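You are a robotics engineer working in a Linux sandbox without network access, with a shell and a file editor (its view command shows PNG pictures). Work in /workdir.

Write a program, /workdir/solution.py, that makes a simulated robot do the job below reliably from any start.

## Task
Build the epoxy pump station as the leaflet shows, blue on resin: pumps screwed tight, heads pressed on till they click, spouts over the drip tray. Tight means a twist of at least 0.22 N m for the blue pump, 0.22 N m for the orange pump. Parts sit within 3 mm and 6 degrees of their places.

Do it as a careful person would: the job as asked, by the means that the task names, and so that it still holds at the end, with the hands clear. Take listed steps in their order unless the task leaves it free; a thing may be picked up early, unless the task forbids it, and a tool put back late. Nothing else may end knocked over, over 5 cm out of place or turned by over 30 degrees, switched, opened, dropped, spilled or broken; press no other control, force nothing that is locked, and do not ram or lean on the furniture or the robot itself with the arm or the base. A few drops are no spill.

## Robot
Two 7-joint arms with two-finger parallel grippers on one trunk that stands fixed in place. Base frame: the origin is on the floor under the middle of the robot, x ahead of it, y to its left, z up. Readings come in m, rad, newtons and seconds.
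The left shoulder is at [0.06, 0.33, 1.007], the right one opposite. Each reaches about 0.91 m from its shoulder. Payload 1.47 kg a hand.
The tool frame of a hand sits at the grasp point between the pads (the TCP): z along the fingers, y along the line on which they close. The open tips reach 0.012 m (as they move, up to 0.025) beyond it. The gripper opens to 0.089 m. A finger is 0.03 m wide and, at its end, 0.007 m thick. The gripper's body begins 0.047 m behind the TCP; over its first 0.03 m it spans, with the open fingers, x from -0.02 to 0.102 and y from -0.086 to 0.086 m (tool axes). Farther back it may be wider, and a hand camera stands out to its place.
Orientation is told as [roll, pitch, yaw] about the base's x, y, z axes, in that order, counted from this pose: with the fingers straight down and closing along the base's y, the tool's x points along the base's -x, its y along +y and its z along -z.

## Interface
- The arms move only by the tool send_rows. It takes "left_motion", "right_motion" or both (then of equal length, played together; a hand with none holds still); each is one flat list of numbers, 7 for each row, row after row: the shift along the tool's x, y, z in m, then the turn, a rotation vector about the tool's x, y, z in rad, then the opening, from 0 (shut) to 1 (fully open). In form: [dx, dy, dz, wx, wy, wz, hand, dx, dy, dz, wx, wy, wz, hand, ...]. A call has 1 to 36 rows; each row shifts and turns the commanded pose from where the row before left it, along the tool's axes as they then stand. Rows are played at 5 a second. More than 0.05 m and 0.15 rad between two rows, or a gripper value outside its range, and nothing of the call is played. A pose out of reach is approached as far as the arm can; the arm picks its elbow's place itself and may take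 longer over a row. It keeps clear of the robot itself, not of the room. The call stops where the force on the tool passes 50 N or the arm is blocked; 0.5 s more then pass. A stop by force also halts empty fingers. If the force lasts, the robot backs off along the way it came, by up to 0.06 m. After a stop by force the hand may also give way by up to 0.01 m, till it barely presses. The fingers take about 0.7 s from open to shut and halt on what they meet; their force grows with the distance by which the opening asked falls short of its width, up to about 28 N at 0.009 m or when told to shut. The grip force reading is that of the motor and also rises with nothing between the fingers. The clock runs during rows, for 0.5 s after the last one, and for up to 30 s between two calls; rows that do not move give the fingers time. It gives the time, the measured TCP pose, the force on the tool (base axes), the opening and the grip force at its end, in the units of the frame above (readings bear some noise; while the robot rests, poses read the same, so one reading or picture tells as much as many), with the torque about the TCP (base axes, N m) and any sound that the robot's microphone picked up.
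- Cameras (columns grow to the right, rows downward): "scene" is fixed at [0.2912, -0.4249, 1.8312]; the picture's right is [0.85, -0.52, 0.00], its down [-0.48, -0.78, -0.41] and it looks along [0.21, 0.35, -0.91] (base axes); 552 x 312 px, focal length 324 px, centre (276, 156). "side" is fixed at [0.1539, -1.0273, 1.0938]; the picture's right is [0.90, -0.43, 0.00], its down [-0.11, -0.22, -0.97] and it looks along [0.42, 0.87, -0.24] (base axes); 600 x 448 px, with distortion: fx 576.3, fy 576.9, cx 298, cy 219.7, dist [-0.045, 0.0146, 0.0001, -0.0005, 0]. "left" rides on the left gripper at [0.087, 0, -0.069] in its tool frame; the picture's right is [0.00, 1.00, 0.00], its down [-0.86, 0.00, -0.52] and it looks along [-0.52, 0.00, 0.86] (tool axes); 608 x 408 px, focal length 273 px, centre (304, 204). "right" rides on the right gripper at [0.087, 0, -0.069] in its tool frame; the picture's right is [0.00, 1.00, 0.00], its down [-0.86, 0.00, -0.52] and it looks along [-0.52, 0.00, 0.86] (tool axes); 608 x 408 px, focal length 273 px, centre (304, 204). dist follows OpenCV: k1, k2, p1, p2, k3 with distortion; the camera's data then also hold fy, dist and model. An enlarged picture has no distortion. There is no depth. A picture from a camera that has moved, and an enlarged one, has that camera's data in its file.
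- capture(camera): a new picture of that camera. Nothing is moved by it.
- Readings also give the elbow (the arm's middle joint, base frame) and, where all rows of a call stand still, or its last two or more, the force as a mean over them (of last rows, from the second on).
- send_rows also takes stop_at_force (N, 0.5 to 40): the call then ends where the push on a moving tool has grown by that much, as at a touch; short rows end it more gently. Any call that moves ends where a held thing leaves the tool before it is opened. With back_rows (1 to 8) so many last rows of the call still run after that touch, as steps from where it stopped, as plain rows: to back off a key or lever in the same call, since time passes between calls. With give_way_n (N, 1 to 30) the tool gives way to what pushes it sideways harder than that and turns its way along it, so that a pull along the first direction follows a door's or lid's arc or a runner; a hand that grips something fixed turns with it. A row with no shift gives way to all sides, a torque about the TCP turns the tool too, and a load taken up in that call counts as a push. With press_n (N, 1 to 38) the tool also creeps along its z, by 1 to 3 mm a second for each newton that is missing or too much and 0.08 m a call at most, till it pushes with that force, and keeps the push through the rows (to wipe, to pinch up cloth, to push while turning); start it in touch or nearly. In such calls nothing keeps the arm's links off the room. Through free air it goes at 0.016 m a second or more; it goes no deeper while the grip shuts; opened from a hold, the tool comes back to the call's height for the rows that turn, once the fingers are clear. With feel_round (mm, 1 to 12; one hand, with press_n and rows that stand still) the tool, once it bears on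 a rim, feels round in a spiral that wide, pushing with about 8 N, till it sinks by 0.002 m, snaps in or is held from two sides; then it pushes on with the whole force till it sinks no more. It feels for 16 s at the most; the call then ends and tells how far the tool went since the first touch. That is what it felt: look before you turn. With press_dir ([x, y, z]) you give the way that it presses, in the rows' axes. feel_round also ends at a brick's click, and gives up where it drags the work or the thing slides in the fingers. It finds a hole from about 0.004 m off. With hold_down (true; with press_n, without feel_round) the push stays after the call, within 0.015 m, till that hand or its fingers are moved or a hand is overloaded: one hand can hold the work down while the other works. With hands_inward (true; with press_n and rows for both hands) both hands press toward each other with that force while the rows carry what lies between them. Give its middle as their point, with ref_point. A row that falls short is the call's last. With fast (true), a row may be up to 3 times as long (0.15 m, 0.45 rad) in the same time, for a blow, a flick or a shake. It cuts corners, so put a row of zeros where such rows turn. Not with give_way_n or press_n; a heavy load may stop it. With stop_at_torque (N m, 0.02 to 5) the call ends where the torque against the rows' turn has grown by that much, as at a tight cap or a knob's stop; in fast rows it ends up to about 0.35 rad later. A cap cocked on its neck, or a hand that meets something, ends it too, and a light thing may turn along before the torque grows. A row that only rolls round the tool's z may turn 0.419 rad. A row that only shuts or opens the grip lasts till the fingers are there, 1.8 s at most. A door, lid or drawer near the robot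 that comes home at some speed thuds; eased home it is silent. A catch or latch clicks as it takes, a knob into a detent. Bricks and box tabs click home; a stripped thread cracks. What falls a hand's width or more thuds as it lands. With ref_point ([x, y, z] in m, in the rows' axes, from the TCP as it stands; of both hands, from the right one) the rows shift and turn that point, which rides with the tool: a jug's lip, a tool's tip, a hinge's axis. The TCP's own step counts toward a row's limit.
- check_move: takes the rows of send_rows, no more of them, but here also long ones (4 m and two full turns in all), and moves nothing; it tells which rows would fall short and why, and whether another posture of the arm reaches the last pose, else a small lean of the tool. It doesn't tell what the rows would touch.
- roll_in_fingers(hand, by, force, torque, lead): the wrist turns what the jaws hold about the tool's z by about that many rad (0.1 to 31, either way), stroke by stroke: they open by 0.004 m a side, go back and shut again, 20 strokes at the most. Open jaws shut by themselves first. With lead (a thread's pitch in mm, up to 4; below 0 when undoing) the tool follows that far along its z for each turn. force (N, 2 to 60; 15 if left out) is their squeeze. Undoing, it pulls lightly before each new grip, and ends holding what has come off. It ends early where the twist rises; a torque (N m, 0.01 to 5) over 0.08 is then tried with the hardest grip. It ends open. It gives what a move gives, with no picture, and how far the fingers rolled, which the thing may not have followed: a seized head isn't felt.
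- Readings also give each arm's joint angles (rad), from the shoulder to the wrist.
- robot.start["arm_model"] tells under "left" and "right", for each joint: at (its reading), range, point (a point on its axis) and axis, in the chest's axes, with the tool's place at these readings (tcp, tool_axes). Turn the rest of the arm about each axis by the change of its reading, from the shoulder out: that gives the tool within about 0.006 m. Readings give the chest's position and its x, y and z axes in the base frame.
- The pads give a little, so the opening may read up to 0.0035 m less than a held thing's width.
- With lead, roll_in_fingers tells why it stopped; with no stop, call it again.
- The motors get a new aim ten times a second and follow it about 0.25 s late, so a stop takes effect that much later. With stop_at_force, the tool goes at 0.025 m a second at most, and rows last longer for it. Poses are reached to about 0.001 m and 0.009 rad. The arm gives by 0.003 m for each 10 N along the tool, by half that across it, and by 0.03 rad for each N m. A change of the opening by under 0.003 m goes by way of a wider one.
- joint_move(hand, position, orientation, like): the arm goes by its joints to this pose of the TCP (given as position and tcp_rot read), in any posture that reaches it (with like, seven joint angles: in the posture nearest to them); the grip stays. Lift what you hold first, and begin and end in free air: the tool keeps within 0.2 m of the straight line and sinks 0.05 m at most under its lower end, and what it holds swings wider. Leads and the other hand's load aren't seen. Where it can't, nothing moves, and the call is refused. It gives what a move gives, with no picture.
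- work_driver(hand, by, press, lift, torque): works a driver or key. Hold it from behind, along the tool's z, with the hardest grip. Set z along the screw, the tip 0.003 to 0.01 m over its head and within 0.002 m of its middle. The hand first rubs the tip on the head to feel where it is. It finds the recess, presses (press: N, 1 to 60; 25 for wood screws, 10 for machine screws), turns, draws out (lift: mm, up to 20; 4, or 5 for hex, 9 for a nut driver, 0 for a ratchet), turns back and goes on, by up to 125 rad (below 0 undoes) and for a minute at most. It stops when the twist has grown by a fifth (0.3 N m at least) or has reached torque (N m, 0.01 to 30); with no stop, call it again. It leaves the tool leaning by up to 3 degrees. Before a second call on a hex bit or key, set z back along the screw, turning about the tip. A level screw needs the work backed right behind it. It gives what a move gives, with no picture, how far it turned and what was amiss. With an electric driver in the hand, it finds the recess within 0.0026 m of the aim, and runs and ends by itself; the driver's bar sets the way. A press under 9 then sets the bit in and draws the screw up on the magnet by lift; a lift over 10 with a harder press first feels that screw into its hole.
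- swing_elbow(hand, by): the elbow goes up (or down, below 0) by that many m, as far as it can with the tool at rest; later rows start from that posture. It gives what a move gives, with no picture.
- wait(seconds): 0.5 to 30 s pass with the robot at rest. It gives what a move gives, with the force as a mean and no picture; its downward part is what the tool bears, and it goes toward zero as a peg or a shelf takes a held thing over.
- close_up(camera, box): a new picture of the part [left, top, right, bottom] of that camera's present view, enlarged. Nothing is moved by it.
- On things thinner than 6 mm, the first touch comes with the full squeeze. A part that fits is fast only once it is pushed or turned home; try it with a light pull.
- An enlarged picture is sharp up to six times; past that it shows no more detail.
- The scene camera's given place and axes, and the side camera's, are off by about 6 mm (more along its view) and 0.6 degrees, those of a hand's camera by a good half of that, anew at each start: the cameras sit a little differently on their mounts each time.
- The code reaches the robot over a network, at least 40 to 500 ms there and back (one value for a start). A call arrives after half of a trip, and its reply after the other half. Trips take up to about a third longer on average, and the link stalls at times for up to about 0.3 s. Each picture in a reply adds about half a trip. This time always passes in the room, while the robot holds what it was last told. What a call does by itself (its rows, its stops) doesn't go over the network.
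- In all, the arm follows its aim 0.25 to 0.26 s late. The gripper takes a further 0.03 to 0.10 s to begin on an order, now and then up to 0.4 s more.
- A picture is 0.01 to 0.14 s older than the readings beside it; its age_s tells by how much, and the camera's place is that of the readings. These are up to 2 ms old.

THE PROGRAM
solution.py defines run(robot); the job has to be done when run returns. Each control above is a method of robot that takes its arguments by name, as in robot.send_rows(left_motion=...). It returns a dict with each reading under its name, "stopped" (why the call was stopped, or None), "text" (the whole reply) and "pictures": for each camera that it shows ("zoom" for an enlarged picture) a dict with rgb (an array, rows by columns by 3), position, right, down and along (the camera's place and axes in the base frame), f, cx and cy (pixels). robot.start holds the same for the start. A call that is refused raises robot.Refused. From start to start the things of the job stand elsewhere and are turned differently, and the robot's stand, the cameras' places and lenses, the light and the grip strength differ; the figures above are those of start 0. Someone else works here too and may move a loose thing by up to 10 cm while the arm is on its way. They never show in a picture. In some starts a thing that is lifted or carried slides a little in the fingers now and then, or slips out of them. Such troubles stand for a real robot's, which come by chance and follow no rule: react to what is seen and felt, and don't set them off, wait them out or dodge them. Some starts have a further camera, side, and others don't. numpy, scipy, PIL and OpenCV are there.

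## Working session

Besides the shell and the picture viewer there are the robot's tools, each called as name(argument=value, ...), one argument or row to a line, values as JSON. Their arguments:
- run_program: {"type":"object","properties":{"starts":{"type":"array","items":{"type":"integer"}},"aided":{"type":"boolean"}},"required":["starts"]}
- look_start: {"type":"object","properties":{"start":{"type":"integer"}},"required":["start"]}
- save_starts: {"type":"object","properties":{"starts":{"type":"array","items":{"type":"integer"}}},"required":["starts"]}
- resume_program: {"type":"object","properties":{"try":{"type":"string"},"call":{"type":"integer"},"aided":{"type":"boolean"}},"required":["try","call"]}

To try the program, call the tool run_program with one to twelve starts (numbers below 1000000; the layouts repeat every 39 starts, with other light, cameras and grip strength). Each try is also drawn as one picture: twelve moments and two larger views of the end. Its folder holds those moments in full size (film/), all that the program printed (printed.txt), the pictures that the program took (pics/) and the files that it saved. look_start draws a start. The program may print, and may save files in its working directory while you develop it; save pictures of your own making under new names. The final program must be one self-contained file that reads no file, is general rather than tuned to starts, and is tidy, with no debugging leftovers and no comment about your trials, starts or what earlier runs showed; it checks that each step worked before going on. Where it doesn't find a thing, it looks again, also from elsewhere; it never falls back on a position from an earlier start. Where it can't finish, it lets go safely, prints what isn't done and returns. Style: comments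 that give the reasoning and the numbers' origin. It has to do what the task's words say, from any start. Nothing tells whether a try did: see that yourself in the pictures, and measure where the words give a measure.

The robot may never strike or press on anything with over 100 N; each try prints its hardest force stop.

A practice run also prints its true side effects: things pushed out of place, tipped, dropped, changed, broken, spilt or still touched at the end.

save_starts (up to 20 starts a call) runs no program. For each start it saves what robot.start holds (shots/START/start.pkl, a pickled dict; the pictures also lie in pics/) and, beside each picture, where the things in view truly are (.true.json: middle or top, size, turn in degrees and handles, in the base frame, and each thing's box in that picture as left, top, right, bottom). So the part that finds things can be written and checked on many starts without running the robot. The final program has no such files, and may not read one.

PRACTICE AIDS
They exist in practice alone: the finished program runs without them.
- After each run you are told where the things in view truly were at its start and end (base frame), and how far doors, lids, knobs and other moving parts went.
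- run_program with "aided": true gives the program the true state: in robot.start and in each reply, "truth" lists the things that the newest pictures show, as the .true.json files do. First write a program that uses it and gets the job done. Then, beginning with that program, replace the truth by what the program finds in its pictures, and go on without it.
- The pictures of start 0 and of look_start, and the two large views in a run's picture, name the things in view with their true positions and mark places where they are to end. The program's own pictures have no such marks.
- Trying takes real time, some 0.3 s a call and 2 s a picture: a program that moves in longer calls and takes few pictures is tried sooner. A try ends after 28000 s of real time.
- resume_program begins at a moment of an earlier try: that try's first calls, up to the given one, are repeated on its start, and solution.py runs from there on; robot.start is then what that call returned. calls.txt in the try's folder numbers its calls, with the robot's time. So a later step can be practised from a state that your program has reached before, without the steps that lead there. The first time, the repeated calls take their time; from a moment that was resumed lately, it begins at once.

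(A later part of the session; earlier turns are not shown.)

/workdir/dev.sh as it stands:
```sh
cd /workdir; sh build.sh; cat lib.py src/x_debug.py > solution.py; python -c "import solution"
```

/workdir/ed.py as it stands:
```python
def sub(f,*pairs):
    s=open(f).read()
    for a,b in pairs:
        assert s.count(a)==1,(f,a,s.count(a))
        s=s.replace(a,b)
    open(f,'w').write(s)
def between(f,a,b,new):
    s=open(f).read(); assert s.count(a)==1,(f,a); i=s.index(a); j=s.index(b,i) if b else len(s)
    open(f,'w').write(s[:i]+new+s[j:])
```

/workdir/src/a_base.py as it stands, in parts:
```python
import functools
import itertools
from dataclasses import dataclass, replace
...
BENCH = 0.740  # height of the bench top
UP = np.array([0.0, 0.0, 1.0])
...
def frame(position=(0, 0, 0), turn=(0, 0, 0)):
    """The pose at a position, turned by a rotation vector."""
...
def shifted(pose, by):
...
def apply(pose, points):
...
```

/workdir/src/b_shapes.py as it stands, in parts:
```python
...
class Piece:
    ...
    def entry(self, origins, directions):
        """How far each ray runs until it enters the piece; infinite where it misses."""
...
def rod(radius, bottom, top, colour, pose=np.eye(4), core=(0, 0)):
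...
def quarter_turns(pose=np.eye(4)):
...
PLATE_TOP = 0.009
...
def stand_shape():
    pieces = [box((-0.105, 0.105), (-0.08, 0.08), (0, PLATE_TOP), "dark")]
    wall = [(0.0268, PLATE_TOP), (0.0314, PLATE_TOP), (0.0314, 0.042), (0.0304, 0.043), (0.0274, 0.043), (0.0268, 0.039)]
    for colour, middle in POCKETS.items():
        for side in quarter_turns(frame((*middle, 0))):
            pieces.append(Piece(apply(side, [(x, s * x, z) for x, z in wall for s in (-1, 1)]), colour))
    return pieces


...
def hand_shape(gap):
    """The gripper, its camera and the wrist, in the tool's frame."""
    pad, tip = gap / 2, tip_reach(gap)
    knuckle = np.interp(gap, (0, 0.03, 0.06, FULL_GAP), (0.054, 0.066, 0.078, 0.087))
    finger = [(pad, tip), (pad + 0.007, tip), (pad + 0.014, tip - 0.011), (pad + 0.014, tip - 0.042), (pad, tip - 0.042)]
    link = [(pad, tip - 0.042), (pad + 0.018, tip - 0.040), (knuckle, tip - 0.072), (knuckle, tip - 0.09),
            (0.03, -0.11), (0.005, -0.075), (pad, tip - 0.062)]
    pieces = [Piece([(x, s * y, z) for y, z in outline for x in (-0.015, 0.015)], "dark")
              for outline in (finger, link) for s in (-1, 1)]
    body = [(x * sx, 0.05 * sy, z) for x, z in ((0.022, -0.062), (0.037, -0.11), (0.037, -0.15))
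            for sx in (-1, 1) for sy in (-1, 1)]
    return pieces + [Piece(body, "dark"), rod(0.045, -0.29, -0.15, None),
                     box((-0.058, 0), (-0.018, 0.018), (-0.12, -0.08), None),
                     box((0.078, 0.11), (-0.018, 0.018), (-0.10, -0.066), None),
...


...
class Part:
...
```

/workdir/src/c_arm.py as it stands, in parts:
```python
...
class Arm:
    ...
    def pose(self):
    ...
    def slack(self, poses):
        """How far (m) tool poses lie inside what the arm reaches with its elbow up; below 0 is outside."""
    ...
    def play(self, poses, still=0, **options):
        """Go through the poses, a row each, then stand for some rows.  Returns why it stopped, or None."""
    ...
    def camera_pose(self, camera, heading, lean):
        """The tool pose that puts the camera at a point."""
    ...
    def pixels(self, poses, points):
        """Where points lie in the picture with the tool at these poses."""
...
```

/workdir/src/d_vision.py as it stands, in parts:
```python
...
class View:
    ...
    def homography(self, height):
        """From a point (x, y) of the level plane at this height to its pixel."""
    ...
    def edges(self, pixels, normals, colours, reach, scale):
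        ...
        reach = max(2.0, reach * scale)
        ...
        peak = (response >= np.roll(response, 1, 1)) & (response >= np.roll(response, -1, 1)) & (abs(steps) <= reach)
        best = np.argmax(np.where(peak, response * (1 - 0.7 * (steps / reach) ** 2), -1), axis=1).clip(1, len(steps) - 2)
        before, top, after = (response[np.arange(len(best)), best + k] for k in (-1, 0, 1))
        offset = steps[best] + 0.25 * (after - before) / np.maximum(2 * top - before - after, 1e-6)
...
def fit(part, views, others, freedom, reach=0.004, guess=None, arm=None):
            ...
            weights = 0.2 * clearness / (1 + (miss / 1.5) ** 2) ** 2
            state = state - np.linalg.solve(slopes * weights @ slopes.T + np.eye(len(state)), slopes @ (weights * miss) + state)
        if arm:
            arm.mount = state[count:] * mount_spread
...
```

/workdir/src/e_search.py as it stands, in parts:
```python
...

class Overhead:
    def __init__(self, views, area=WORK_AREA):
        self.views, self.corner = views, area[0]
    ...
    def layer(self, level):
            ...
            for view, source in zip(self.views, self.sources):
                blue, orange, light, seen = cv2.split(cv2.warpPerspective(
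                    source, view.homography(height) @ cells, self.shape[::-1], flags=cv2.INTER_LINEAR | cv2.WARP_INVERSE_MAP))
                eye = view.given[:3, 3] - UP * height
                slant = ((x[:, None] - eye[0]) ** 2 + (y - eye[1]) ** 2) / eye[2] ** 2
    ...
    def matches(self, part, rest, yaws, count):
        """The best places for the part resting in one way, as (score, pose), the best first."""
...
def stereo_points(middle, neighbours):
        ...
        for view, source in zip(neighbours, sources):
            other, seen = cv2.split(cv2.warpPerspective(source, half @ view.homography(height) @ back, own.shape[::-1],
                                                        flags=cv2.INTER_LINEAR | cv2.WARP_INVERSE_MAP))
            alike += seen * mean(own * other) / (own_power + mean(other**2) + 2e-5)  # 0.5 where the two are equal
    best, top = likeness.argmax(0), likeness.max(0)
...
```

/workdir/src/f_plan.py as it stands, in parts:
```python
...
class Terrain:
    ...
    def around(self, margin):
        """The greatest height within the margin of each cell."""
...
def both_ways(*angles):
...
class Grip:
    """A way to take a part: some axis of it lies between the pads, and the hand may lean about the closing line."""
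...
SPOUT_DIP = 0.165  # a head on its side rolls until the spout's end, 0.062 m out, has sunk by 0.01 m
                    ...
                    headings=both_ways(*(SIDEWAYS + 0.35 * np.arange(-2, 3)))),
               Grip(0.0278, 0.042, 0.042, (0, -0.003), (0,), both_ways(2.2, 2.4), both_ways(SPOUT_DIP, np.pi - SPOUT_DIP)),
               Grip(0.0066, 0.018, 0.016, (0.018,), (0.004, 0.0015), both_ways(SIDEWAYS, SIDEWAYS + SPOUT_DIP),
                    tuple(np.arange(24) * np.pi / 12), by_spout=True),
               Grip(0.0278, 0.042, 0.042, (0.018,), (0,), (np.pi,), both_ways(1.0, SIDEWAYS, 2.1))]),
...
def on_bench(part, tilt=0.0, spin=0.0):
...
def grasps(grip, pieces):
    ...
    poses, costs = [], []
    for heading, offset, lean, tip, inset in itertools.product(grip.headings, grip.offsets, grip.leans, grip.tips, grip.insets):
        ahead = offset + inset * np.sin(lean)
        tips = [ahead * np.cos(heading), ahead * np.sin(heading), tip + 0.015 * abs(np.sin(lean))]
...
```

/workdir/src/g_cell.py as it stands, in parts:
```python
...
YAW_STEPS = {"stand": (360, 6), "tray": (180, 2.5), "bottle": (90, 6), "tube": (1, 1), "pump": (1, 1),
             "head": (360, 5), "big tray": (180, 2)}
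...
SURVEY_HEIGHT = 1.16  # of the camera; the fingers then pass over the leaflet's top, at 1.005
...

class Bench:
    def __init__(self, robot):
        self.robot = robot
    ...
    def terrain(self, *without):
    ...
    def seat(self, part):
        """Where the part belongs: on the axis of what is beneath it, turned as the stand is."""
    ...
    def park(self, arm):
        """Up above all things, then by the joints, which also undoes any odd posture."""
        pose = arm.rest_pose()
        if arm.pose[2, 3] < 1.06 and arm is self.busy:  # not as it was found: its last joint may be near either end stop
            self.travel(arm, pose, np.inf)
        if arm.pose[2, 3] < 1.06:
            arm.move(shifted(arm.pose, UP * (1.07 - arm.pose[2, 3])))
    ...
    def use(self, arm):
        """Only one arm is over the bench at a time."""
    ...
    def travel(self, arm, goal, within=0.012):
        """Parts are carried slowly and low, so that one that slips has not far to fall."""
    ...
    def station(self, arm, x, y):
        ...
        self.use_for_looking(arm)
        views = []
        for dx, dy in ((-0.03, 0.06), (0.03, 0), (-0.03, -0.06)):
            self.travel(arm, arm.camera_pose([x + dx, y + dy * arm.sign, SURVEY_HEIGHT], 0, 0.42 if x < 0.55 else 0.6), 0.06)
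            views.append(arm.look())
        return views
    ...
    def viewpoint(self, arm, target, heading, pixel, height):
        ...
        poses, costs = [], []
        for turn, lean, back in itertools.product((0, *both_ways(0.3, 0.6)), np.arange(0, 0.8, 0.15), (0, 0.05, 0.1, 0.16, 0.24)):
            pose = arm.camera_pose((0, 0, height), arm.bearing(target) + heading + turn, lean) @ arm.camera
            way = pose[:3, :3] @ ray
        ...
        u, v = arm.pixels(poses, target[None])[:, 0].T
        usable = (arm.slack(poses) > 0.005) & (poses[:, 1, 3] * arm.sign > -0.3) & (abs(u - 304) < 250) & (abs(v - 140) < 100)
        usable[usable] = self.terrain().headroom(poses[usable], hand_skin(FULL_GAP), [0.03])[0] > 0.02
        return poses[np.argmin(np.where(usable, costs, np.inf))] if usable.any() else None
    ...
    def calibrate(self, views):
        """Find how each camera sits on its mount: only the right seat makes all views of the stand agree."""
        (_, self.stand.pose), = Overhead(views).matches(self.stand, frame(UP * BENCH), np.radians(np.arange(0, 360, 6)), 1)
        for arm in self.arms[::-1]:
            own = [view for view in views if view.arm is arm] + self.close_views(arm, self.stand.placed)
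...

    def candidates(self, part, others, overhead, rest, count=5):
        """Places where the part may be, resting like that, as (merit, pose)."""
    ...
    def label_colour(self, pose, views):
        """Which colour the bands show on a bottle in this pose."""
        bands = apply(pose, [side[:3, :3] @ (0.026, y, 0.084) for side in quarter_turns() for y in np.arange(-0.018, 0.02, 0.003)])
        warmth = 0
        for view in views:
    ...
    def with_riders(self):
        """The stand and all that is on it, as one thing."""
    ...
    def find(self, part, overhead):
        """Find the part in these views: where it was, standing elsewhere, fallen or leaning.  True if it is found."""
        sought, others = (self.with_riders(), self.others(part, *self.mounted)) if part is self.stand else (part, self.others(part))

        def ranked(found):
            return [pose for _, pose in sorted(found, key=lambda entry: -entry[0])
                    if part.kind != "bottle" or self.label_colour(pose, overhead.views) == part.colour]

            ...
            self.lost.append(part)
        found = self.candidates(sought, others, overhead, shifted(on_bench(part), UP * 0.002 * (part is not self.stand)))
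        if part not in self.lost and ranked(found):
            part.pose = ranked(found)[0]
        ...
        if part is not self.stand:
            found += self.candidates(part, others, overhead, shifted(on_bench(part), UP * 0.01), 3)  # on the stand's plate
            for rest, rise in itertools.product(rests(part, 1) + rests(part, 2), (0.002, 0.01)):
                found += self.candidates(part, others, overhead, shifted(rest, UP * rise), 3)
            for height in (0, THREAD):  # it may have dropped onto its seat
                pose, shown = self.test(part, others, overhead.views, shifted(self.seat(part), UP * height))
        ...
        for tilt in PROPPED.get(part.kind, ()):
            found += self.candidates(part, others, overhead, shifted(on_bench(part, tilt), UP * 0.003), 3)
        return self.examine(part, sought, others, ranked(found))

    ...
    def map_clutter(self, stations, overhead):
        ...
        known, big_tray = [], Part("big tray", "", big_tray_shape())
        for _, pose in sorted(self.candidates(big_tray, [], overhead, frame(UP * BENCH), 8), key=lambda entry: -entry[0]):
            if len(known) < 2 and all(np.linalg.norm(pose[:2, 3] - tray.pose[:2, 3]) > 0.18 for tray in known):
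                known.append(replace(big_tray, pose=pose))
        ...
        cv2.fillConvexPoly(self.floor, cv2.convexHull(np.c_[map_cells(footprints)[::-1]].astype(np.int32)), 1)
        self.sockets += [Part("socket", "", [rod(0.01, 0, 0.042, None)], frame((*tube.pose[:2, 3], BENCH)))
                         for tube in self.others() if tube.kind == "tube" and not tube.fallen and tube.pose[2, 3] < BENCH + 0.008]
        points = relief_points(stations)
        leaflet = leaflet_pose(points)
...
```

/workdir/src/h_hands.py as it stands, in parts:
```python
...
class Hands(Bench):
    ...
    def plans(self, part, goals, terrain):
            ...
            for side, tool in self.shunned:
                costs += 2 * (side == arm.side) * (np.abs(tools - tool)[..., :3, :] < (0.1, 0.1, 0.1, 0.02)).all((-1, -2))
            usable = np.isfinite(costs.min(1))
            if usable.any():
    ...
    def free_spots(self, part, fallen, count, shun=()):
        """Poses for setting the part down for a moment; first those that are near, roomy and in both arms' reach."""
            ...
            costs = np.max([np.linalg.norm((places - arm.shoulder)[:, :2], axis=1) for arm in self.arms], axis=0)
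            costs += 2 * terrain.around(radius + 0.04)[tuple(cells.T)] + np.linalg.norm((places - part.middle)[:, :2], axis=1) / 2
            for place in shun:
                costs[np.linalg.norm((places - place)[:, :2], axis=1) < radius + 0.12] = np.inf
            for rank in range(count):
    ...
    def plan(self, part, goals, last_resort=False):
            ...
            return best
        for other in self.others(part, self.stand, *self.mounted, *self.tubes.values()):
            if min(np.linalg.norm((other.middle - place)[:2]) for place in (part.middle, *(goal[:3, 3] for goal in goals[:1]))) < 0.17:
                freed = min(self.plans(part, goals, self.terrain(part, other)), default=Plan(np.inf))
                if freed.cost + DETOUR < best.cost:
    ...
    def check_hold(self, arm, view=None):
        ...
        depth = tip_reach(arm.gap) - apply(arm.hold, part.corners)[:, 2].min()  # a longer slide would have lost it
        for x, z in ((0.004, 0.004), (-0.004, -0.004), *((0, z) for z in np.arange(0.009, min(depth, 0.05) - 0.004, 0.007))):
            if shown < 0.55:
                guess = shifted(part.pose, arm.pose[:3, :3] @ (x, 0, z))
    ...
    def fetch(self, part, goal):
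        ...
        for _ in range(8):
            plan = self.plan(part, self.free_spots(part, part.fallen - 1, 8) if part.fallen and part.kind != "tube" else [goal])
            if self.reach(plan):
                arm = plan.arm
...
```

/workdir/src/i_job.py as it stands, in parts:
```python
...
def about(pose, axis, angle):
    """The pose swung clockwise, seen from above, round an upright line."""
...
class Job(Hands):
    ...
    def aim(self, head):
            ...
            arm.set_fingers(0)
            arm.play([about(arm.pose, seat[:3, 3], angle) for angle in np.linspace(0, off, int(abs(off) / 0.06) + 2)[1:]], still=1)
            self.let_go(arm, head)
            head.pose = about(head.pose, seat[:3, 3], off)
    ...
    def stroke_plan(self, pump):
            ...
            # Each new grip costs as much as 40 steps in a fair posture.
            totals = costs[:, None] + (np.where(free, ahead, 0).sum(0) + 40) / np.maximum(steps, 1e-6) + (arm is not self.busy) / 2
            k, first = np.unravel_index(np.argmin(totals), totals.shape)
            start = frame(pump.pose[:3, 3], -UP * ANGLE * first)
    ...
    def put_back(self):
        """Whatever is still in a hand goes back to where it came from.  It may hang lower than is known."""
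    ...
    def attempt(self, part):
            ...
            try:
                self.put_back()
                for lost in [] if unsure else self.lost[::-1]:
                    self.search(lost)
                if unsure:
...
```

```bash
cd /workdir && cp -r src tmp/src_before_tidy && python - <<'E'
from ed import *
sub('src/a_base.py', ('import functools\n', '''"""Builds the epoxy pump station in the leaflet's order: drip tray, bottles, dip tubes, pumps, heads.

The hand cameras first look over the whole bench.  Every thing is found by laying a model of its shape on the
edges in the pictures, and the same fit measures it again before it is gripped, in the fingers, over its seat
and after it is let go.  Grasps and ways are chosen on a map of heights.  Parts go in by touch, the pumps are
turned until the wrist reads the twist, and the heads are pressed past their catch.  When a step goes wrong,
the program looks again and starts that step anew from what it sees.
"""

import functools
'''))
sub('src/b_shapes.py',
 ('''    wall = [(0.0268, PLATE_TOP), (0.0314, PLATE_TOP), (0.0314, 0.042), (0.0304, 0.043), (0.0274, 0.043), (0.0268, 0.039)]
''','''    wall = [(0.0268, PLATE_TOP), (0.0314, PLATE_TOP), (0.0314, 0.042),
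            (0.0304, 0.043), (0.0274, 0.043), (0.0268, 0.039)]
'''),
 ('''    finger = [(pad, tip), (pad + 0.007, tip), (pad + 0.014, tip - 0.011), (pad + 0.014, tip - 0.042), (pad, tip - 0.042)]
''','''    finger = [(pad, tip), (pad + 0.007, tip), (pad + 0.014, tip - 0.011),
              (pad + 0.014, tip - 0.042), (pad, tip - 0.042)]
'''))
sub('src/d_vision.py',
 ('''        best = np.argmax(np.where(peak, response * (1 - 0.7 * (steps / reach) ** 2), -1), axis=1).clip(1, len(steps) - 2)
''','''        merit = np.where(peak, response * (1 - 0.7 * (steps / reach) ** 2), -1)  # of two edges, rather the nearer
        best = merit.argmax(1).clip(1, len(steps) - 2)
'''),
 ('''            state = state - np.linalg.solve(slopes * weights @ slopes.T + np.eye(len(state)), slopes @ (weights * miss) + state)
''','''            curvature = slopes * weights @ slopes.T + np.eye(len(state))
            state = state - np.linalg.solve(curvature, slopes @ (weights * miss) + state)
'''))
sub('src/e_search.py',
 ('''                blue, orange, light, seen = cv2.split(cv2.warpPerspective(
                    source, view.homography(height) @ cells, self.shape[::-1], flags=cv2.INTER_LINEAR | cv2.WARP_INVERSE_MAP))
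''','''                blue, orange, light, seen = resampled(source, view.homography(height) @ cells, self.shape)
'''),
 ('''            other, seen = cv2.split(cv2.warpPerspective(source, half @ view.homography(height) @ back, own.shape[::-1],
                                                        flags=cv2.INTER_LINEAR | cv2.WARP_INVERSE_MAP))
''','''            other, seen = resampled(source, half @ view.homography(height) @ back, own.shape)
'''),
 ('''class Overhead:
''','''def resampled(image, homography, shape):
    """The image's channels on a new grid, whose places the homography takes to the image's pixels."""
    return cv2.split(cv2.warpPerspective(image, homography, shape[::-1], flags=cv2.INTER_LINEAR | cv2.WARP_INVERSE_MAP))


class Overhead:
'''))
sub('src/f_plan.py',
 ('''               Grip(0.0278, 0.042, 0.042, (0, -0.003), (0,), both_ways(2.2, 2.4), both_ways(SPOUT_DIP, np.pi - SPOUT_DIP)),
''','''               Grip(0.0278, 0.042, 0.042, (0, -0.003), (0,), both_ways(2.2, 2.4),
                    both_ways(SPOUT_DIP, np.pi - SPOUT_DIP)),
'''),
 ('''    for heading, offset, lean, tip, inset in itertools.product(grip.headings, grip.offsets, grip.leans, grip.tips, grip.insets):
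''','''    choices = itertools.product(grip.headings, grip.offsets, grip.leans, grip.tips, grip.insets)
    for heading, offset, lean, tip, inset in choices:
'''))
sub('src/g_cell.py',
 ('''        if arm.pose[2, 3] < 1.06 and arm is self.busy:  # not as it was found: its last joint may be near either end stop
            self.travel(arm, pose, np.inf)
''','''        # An arm that has not moved yet only rises, since its last joint may be near either end stop.
        if arm.pose[2, 3] < 1.06 and arm is self.busy:
            self.travel(arm, pose, np.inf)
'''),
 ('''        views = []
        for dx, dy in ((-0.03, 0.06), (0.03, 0), (-0.03, -0.06)):
            self.travel(arm, arm.camera_pose([x + dx, y + dy * arm.sign, SURVEY_HEIGHT], 0, 0.42 if x < 0.55 else 0.6), 0.06)
''','''        lean = 0.42 if x < 0.55 else 0.6  # the camera looks 0.55 rad off the tool's axis, so this points it about down
        views = []
        for dx, dy in ((-0.03, 0.06), (0.03, 0), (-0.03, -0.06)):
            self.travel(arm, arm.camera_pose([x + dx, y + dy * arm.sign, SURVEY_HEIGHT], 0, lean), 0.06)
'''),
 ('''        for turn, lean, back in itertools.product((0, *both_ways(0.3, 0.6)), np.arange(0, 0.8, 0.15), (0, 0.05, 0.1, 0.16, 0.24)):
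''','''        choices = itertools.product((0, *both_ways(0.3, 0.6)), np.arange(0, 0.8, 0.15), (0, 0.05, 0.1, 0.16, 0.24))
        for turn, lean, back in choices:
'''),
 ('''        usable = (arm.slack(poses) > 0.005) & (poses[:, 1, 3] * arm.sign > -0.3) & (abs(u - 304) < 250) & (abs(v - 140) < 100)
''','''        usable = (abs(u - 304) < 250) & (abs(v - 140) < 100)  # well inside the picture, and above the fingers in it
        usable &= (arm.slack(poses) > 0.005) & (poses[:, 1, 3] * arm.sign > -0.3)
'''),
 ('''        (_, self.stand.pose), = Overhead(views).matches(self.stand, frame(UP * BENCH), np.radians(np.arange(0, 360, 6)), 1)
''','''        yaws = np.radians(np.arange(0, *YAW_STEPS["stand"]))
        (_, self.stand.pose), = Overhead(views).matches(self.stand, frame(UP * BENCH), yaws, 1)
'''),
 ('''        bands = apply(pose, [side[:3, :3] @ (0.026, y, 0.084) for side in quarter_turns() for y in np.arange(-0.018, 0.02, 0.003)])
''','''        band = [(0.026, y, 0.084) for y in np.arange(-0.018, 0.02, 0.003)]
        bands = np.vstack([apply(side, band) for side in quarter_turns(pose)])
'''),
 ('''        sought, others = (self.with_riders(), self.others(part, *self.mounted)) if part is self.stand else (part, self.others(part))
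''','''        sought, others = part, self.others(part)
        if part is self.stand:
            sought, others = self.with_riders(), self.others(part, *self.mounted)

        def lying(rest, rise, count):
            return self.candidates(sought, others, overhead, shifted(rest, UP * rise), count)
'''),
 ('''        found = self.candidates(sought, others, overhead, shifted(on_bench(part), UP * 0.002 * (part is not self.stand)))
''','''        found = lying(on_bench(part), 0 if part is self.stand else 0.002, 5)  # between the bench and a big tray's floor
'''),
 ('''            found += self.candidates(part, others, overhead, shifted(on_bench(part), UP * 0.01), 3)  # on the stand's plate
''','''            found += lying(on_bench(part), 0.01, 3)  # on the stand's plate
'''),
 ('''                found += self.candidates(part, others, overhead, shifted(rest, UP * rise), 3)
''','''                found += lying(rest, rise, 3)
'''),
 ('''            found += self.candidates(part, others, overhead, shifted(on_bench(part, tilt), UP * 0.003), 3)
''','''            found += lying(on_bench(part, tilt), 0.003, 3)
'''),
 ('''    def candidates(self, part, others, overhead, rest, count=5):''','''    def candidates(self, part, others, overhead, rest, count):'''),
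 ('''        def ranked(found):
            return [pose for _, pose in sorted(found, key=lambda entry: -entry[0])
''','''        def ranked(found):
            return [pose for pose in by_merit(found)
'''),
 ('''        for _, pose in sorted(self.candidates(big_tray, [], overhead, frame(UP * BENCH), 8), key=lambda entry: -entry[0]):
''','''        for pose in by_merit(self.candidates(big_tray, [], overhead, frame(UP * BENCH), 8)):
'''),
 ('''class Bench:
''','''def by_merit(found):
    return [pose for _, pose in sorted(found, key=lambda entry: -entry[0])]


class Bench:
'''),
 ('''        self.sockets += [Part("socket", "", [rod(0.01, 0, 0.042, None)], frame((*tube.pose[:2, 3], BENCH)))
                         for tube in self.others() if tube.kind == "tube" and not tube.fallen and tube.pose[2, 3] < BENCH + 0.008]
''','''        for tube in self.others():
            if tube.kind == "tube" and not tube.fallen and tube.pose[2, 3] < BENCH + 0.008:
                self.sockets.append(Part("socket", "", [rod(0.01, 0, 0.042, None)], frame((*tube.pose[:2, 3], BENCH))))
'''))
sub('src/h_hands.py',
 ('''                costs += 2 * (side == arm.side) * (np.abs(tools - tool)[..., :3, :] < (0.1, 0.1, 0.1, 0.02)).all((-1, -2))
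''','''                alike = (np.abs(tools - tool)[..., :3, :] < (0.1, 0.1, 0.1, 0.02)).all((-1, -2))
                costs += 2 * (side == arm.side) * alike
'''),
 ('''            costs += 2 * terrain.around(radius + 0.04)[tuple(cells.T)] + np.linalg.norm((places - part.middle)[:, :2], axis=1) / 2
''','''            costs += 2 * terrain.around(radius + 0.04)[tuple(cells.T)]
            costs += np.linalg.norm((places - part.middle)[:, :2], axis=1) / 2
'''),
 ('''        for other in self.others(part, self.stand, *self.mounted, *self.tubes.values()):
            if min(np.linalg.norm((other.middle - place)[:2]) for place in (part.middle, *(goal[:3, 3] for goal in goals[:1]))) < 0.17:
''','''        ends = np.array([part.middle, *(goal[:3, 3] for goal in goals[:1])])
        for other in self.others(part, self.stand, *self.mounted, *self.tubes.values()):
            if np.linalg.norm((ends - other.middle)[:, :2], axis=1).min() < 0.17:  # near enough to be in the hand's way
'''),
 ('''        for x, z in ((0.004, 0.004), (-0.004, -0.004), *((0, z) for z in np.arange(0.009, min(depth, 0.05) - 0.004, 0.007))):
''','''        slides = [(0, z) for z in np.arange(0.009, min(depth, 0.05) - 0.004, 0.007)]
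        for x, z in ((0.004, 0.004), (-0.004, -0.004), *slides):
'''),
 ('''            plan = self.plan(part, self.free_spots(part, part.fallen - 1, 8) if part.fallen and part.kind != "tube" else [goal])
''','''            stand_up = part.fallen and part.kind != "tube"
            plan = self.plan(part, self.free_spots(part, part.fallen - 1, 8) if stand_up else [goal])
'''))
sub('src/i_job.py',
 ('''            arm.play([about(arm.pose, seat[:3, 3], angle) for angle in np.linspace(0, off, int(abs(off) / 0.06) + 2)[1:]], still=1)
''','''            angles = np.linspace(0, off, int(abs(off) / 0.06) + 2)[1:]
            arm.play([about(arm.pose, seat[:3, 3], angle) for angle in angles], still=1)
'''),
 ('''            totals = costs[:, None] + (np.where(free, ahead, 0).sum(0) + 40) / np.maximum(steps, 1e-6) + (arm is not self.busy) / 2
''','''            per_step = (np.where(free, ahead, 0).sum(0) + 40) / np.maximum(steps, 1e-6)
            totals = costs[:, None] + per_step + (arm is not self.busy) / 2
'''),
 ('''            self.put_back()
            self.park(self.busy)
''','''            self.put_back()
            self.use(None)
'''))
E
grep -n "def use" -A6 src/g_cell.py; sh build.sh; awk 'length>120 {print FILENAME":"FNR": "$0}' src/[a-w]_*.py; python -c "import lib"; cat plan_test.py | head -50; cat off2.py | head -60
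```

```text
99:    def use(self, arm):
100-        """Only one arm is over the bench at a time."""
101-        if self.busy not in (None, arm):
102-            self.park(self.busy)
103-        self.busy = arm
104-
105-    def travel(self, arm, goal, within=0.012):
--
122:    def use_for_looking(self, arm):
123-        self.use(arm)
124-        if arm.opening < FULL_GAP:
125-            arm.set_fingers(FULL_GAP)
126-
127-    def arm_for(self, point):
128-        return self.busy if point[1] * self.busy.sign > -0.1 else self.arms[int(point[1] < 0)]
import sys
from off import *
class FakeRobot:
    class Refused(Exception): pass
    def __init__(s,start): s.start=start
def cached(i):
    c=pickle.load(open(f'data/c{i}.pkl','rb'))
    job=Job(FakeRobot(c['start']))
    for p,q in zip(job.parts,c['poses']): p.pose=q
    job.fixed.heights=c['fixed']; job.floor=np.zeros(MAP_SHAPE,np.uint8)
    m=Terrain(parts=job.parts).around(0.014)>BENCH; job.fixed.heights[m&(job.fixed.heights>BENCH+0.0135)&(np.abs(job.fixed.heights-BENCH-0.042)>1e-4)]=BENCH
    fp=np.vstack([np.c_[map_cells(apply(p.pose,p.corners))] for p in job.parts]+[np.argwhere(np.abs(job.fixed.heights-BENCH-0.004)<1e-4)])
    cv2.fillConvexPoly(job.floor,cv2.convexHull(fp[:,::-1].astype(np.int32)),1)
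    return job
def picture(job,extra=()):
    h=job.terrain().heights
    im=cv2.applyColorMap((np.clip((h-BENCH)/0.15,0,1)**0.5*255).astype(np.uint8),cv2.COLORMAP_VIRIDIS)[...,::-1].copy()
    im[(job.floor==0)&(h<BENCH+0.001)]=(0,0,0)
    for e in extra:
        r,c=map_cells(e); cv2.circle(im,(int(c),int(r)),4,(255,0,0),1)
    return im[100:480,100:800][::-1,::-1].copy()
if __name__=='__main__':
  for i in map(int,sys.argv[1:]):
    job=cached(i); t0=time.time(); out=[]
    for part in job.steps():
        goal=job.seat(part); s=''
        try:
            for _ in range(4):
                pl=job.plan(part,[goal])
                s+=('' if pl.part is part else f'[{pl.part}]')+f'{pl.arm.side[0].upper()}{tool_angles(pl.start@pl.grasp)[1]:.2f}({pl.cost:.0f})'
                if pl.goal is goal: break
                s+='>'; pl.part.pose=pl.goal
        except Trouble as e: s+='IMPOSSIBLE'
        part.pose=goal
        if part.kind=='pump':
            job.busy=pl.arm; q,st=job.stroke_plan(part); s+=f'/{q.arm.side[0]}{tool_angles(q.grasp)[1]:.2f},{st:.1f}'
        job.mounted.append(part); out.append(f'{part.kind[:2]}:{s}')
    print(i,'stand',job.stand.pose[:2,3],'%.0f'%np.degrees(yaw_of(job.stand.pose)),' '.join(out),'t %.0f'%(time.time()-t0),flush=True)
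"views of logged runs"
import re, json, glob, pickle, numpy as np, cv2
from off import *
from PIL import Image
def rview(run, call, arm, gap):
    calls=[int(l.split()[0]) for l in open(run+'/calls.txt') if 'close_up' in l or 'capture' in l]
    files=sorted((f for f in glob.glob(f'{run}/pics/*.png') if '/000_' not in f),key=lambda f:int(f.split('/')[-1].split('_')[0]))
    assert len(calls)==len(files),(len(calls),len(files))
    f=files[calls.index(call)]
    c=json.load(open(f[:-4]+'.json')); c['rgb']=np.array(Image.open(f).convert('RGB'))
    given=frame(c['position']); given[:3,:3]=np.c_[c['right'],c['down'],c['along']]
    arm.pose=given@np.linalg.inv(CAMERA); arm.gap=gap
    v=View(c,arm); v.raw=c['rgb']; return v
def arms_of(run):
    st=pickle.load(open(run+'/stock.pkl','rb')); arms={}
    for s,m,w in zip(('left','right'),st['mounts'],st['whites']):
        a=FakeArm(s); a.mount=m; a.white=w; arms[s]=a
    return arms
def standing(run):
    "first two confirms of each part, with the true pose"
    lay=int(run.split('start')[1])%39
    T=true_parts(pickle.load(open(f'data/{lay}.pkl','rb'))['truth']); arms=arms_of(run)
    out=[]; left=0; seen=set()
    for l in open(run+'/printed.txt'):
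        m=re.search(r'PLAN (.*?) fallen 0 cost \S+ (left|right) w \S+ tool \[(.*?)\]',l)
        if m: name,side,tool=m[1],m[2],np.array(m[3].split(),float)/1000; left=2*(name not in seen); seen.add(name); continue
        m=re.search(r' c(\d+)\]\s+confirm (.*?) f\d+ shown ([\d.]+)',l)
        if m and left and m[2]==name and float(m[3])>0.5:
            left-=1; kind=name.split()[-1]
            p=min((p for p in T if p.kind==kind),key=lambda p:np.linalg.norm(p.pose[:2,3]-tool[:2]))
            out.append((p,rview(run,int(m[1]),arms[side],HANDLING[kind].grips[0].opening),[o for o in T if o is not p],left))
    return out
def holds(run):
    "chains of in-hand views: (part at its first guess, [(view, log text)])"
    lay=int(run.split('start')[1])%39
    T=true_parts(pickle.load(open(f'data/{lay}.pkl','rb'))['truth']); arms=arms_of(run); out=[]; seen=set(); cur=None
    for l in open(run+'/printed.txt'):
        m=re.search(r'PLAN (.*?) fallen 0 cost \S+ (left|right) w \S+ tool \[(.*?)\]',l)
        if m:
            name,side,tool=m[1],m[2],np.array(m[3].split(),float)/1000; kind=name.split()[-1]; cur=None
            p=min((p for p in T if p.kind==kind),key=lambda p:np.linalg.norm(p.pose[:2,3]-tool[:2]))
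            if name not in seen: cur=(replace(p,pose=shifted(p.pose,UP*HANDLING[kind].lift)),[]); out.append(cur)
            seen.add(name)
        m=re.search(r' c(\d+)\]\s+hold (.*?) f(\d+) shown ([\d.]+) moved \[(.*?)\] gap (\S+) .*tilt (\S+)',l)
        if m and cur: cur[1].append((rview(run,int(m[1]),arms[side],float(m[6])),f'f{m[3]} old {m[4]} tilt {m[7]}'))
    return [c for c in out if c[1]]
```

```bash
cd /workdir && python - <<'E'
from ed import *
sub('src/g_cell.py', ('"""Only one arm is over the bench at a time."""','"""Only one arm is over the bench at a time; with None, neither is."""'))
E
sh dev.sh && OMP_NUM_THREADS=1 timeout 500 python plan_test.py 0 3 | cut -c1-330; grep -n "creep" solution.py | head -3; rm -rf runs/020_* runs/021_* runs/022_* runs/023_*; df -h /workdir | tail -1
```

```text
0 stand [ 0.53 -0.01] 179 tr:R0.16(3) bo:L-0.00(0) bo:L0.15(0) tu:R-0.00(0) tu:R-0.00(0) pu:R0.00(1)/r0.00,3.1 pu:R-0.00(1)/r0.00,3.1 he:R0.00(1) he:R0.00(0) t 10
3 stand [ 0.52 -0.09] 4 tr:R-0.00(3) bo:R-0.00(0) bo:L0.00(0) tu:R0.00(0) tu:R0.00(0) pu:R-0.00(1)/r0.00,3.1 pu:R0.15(1)/r0.00,3.1 he:R-0.20(2) he:R-0.00(1) t 7
388:        """Play the poses while the tool creeps down as needed to press with that force."""
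/dev/vda        252G  4.7G   77G   6% /
```

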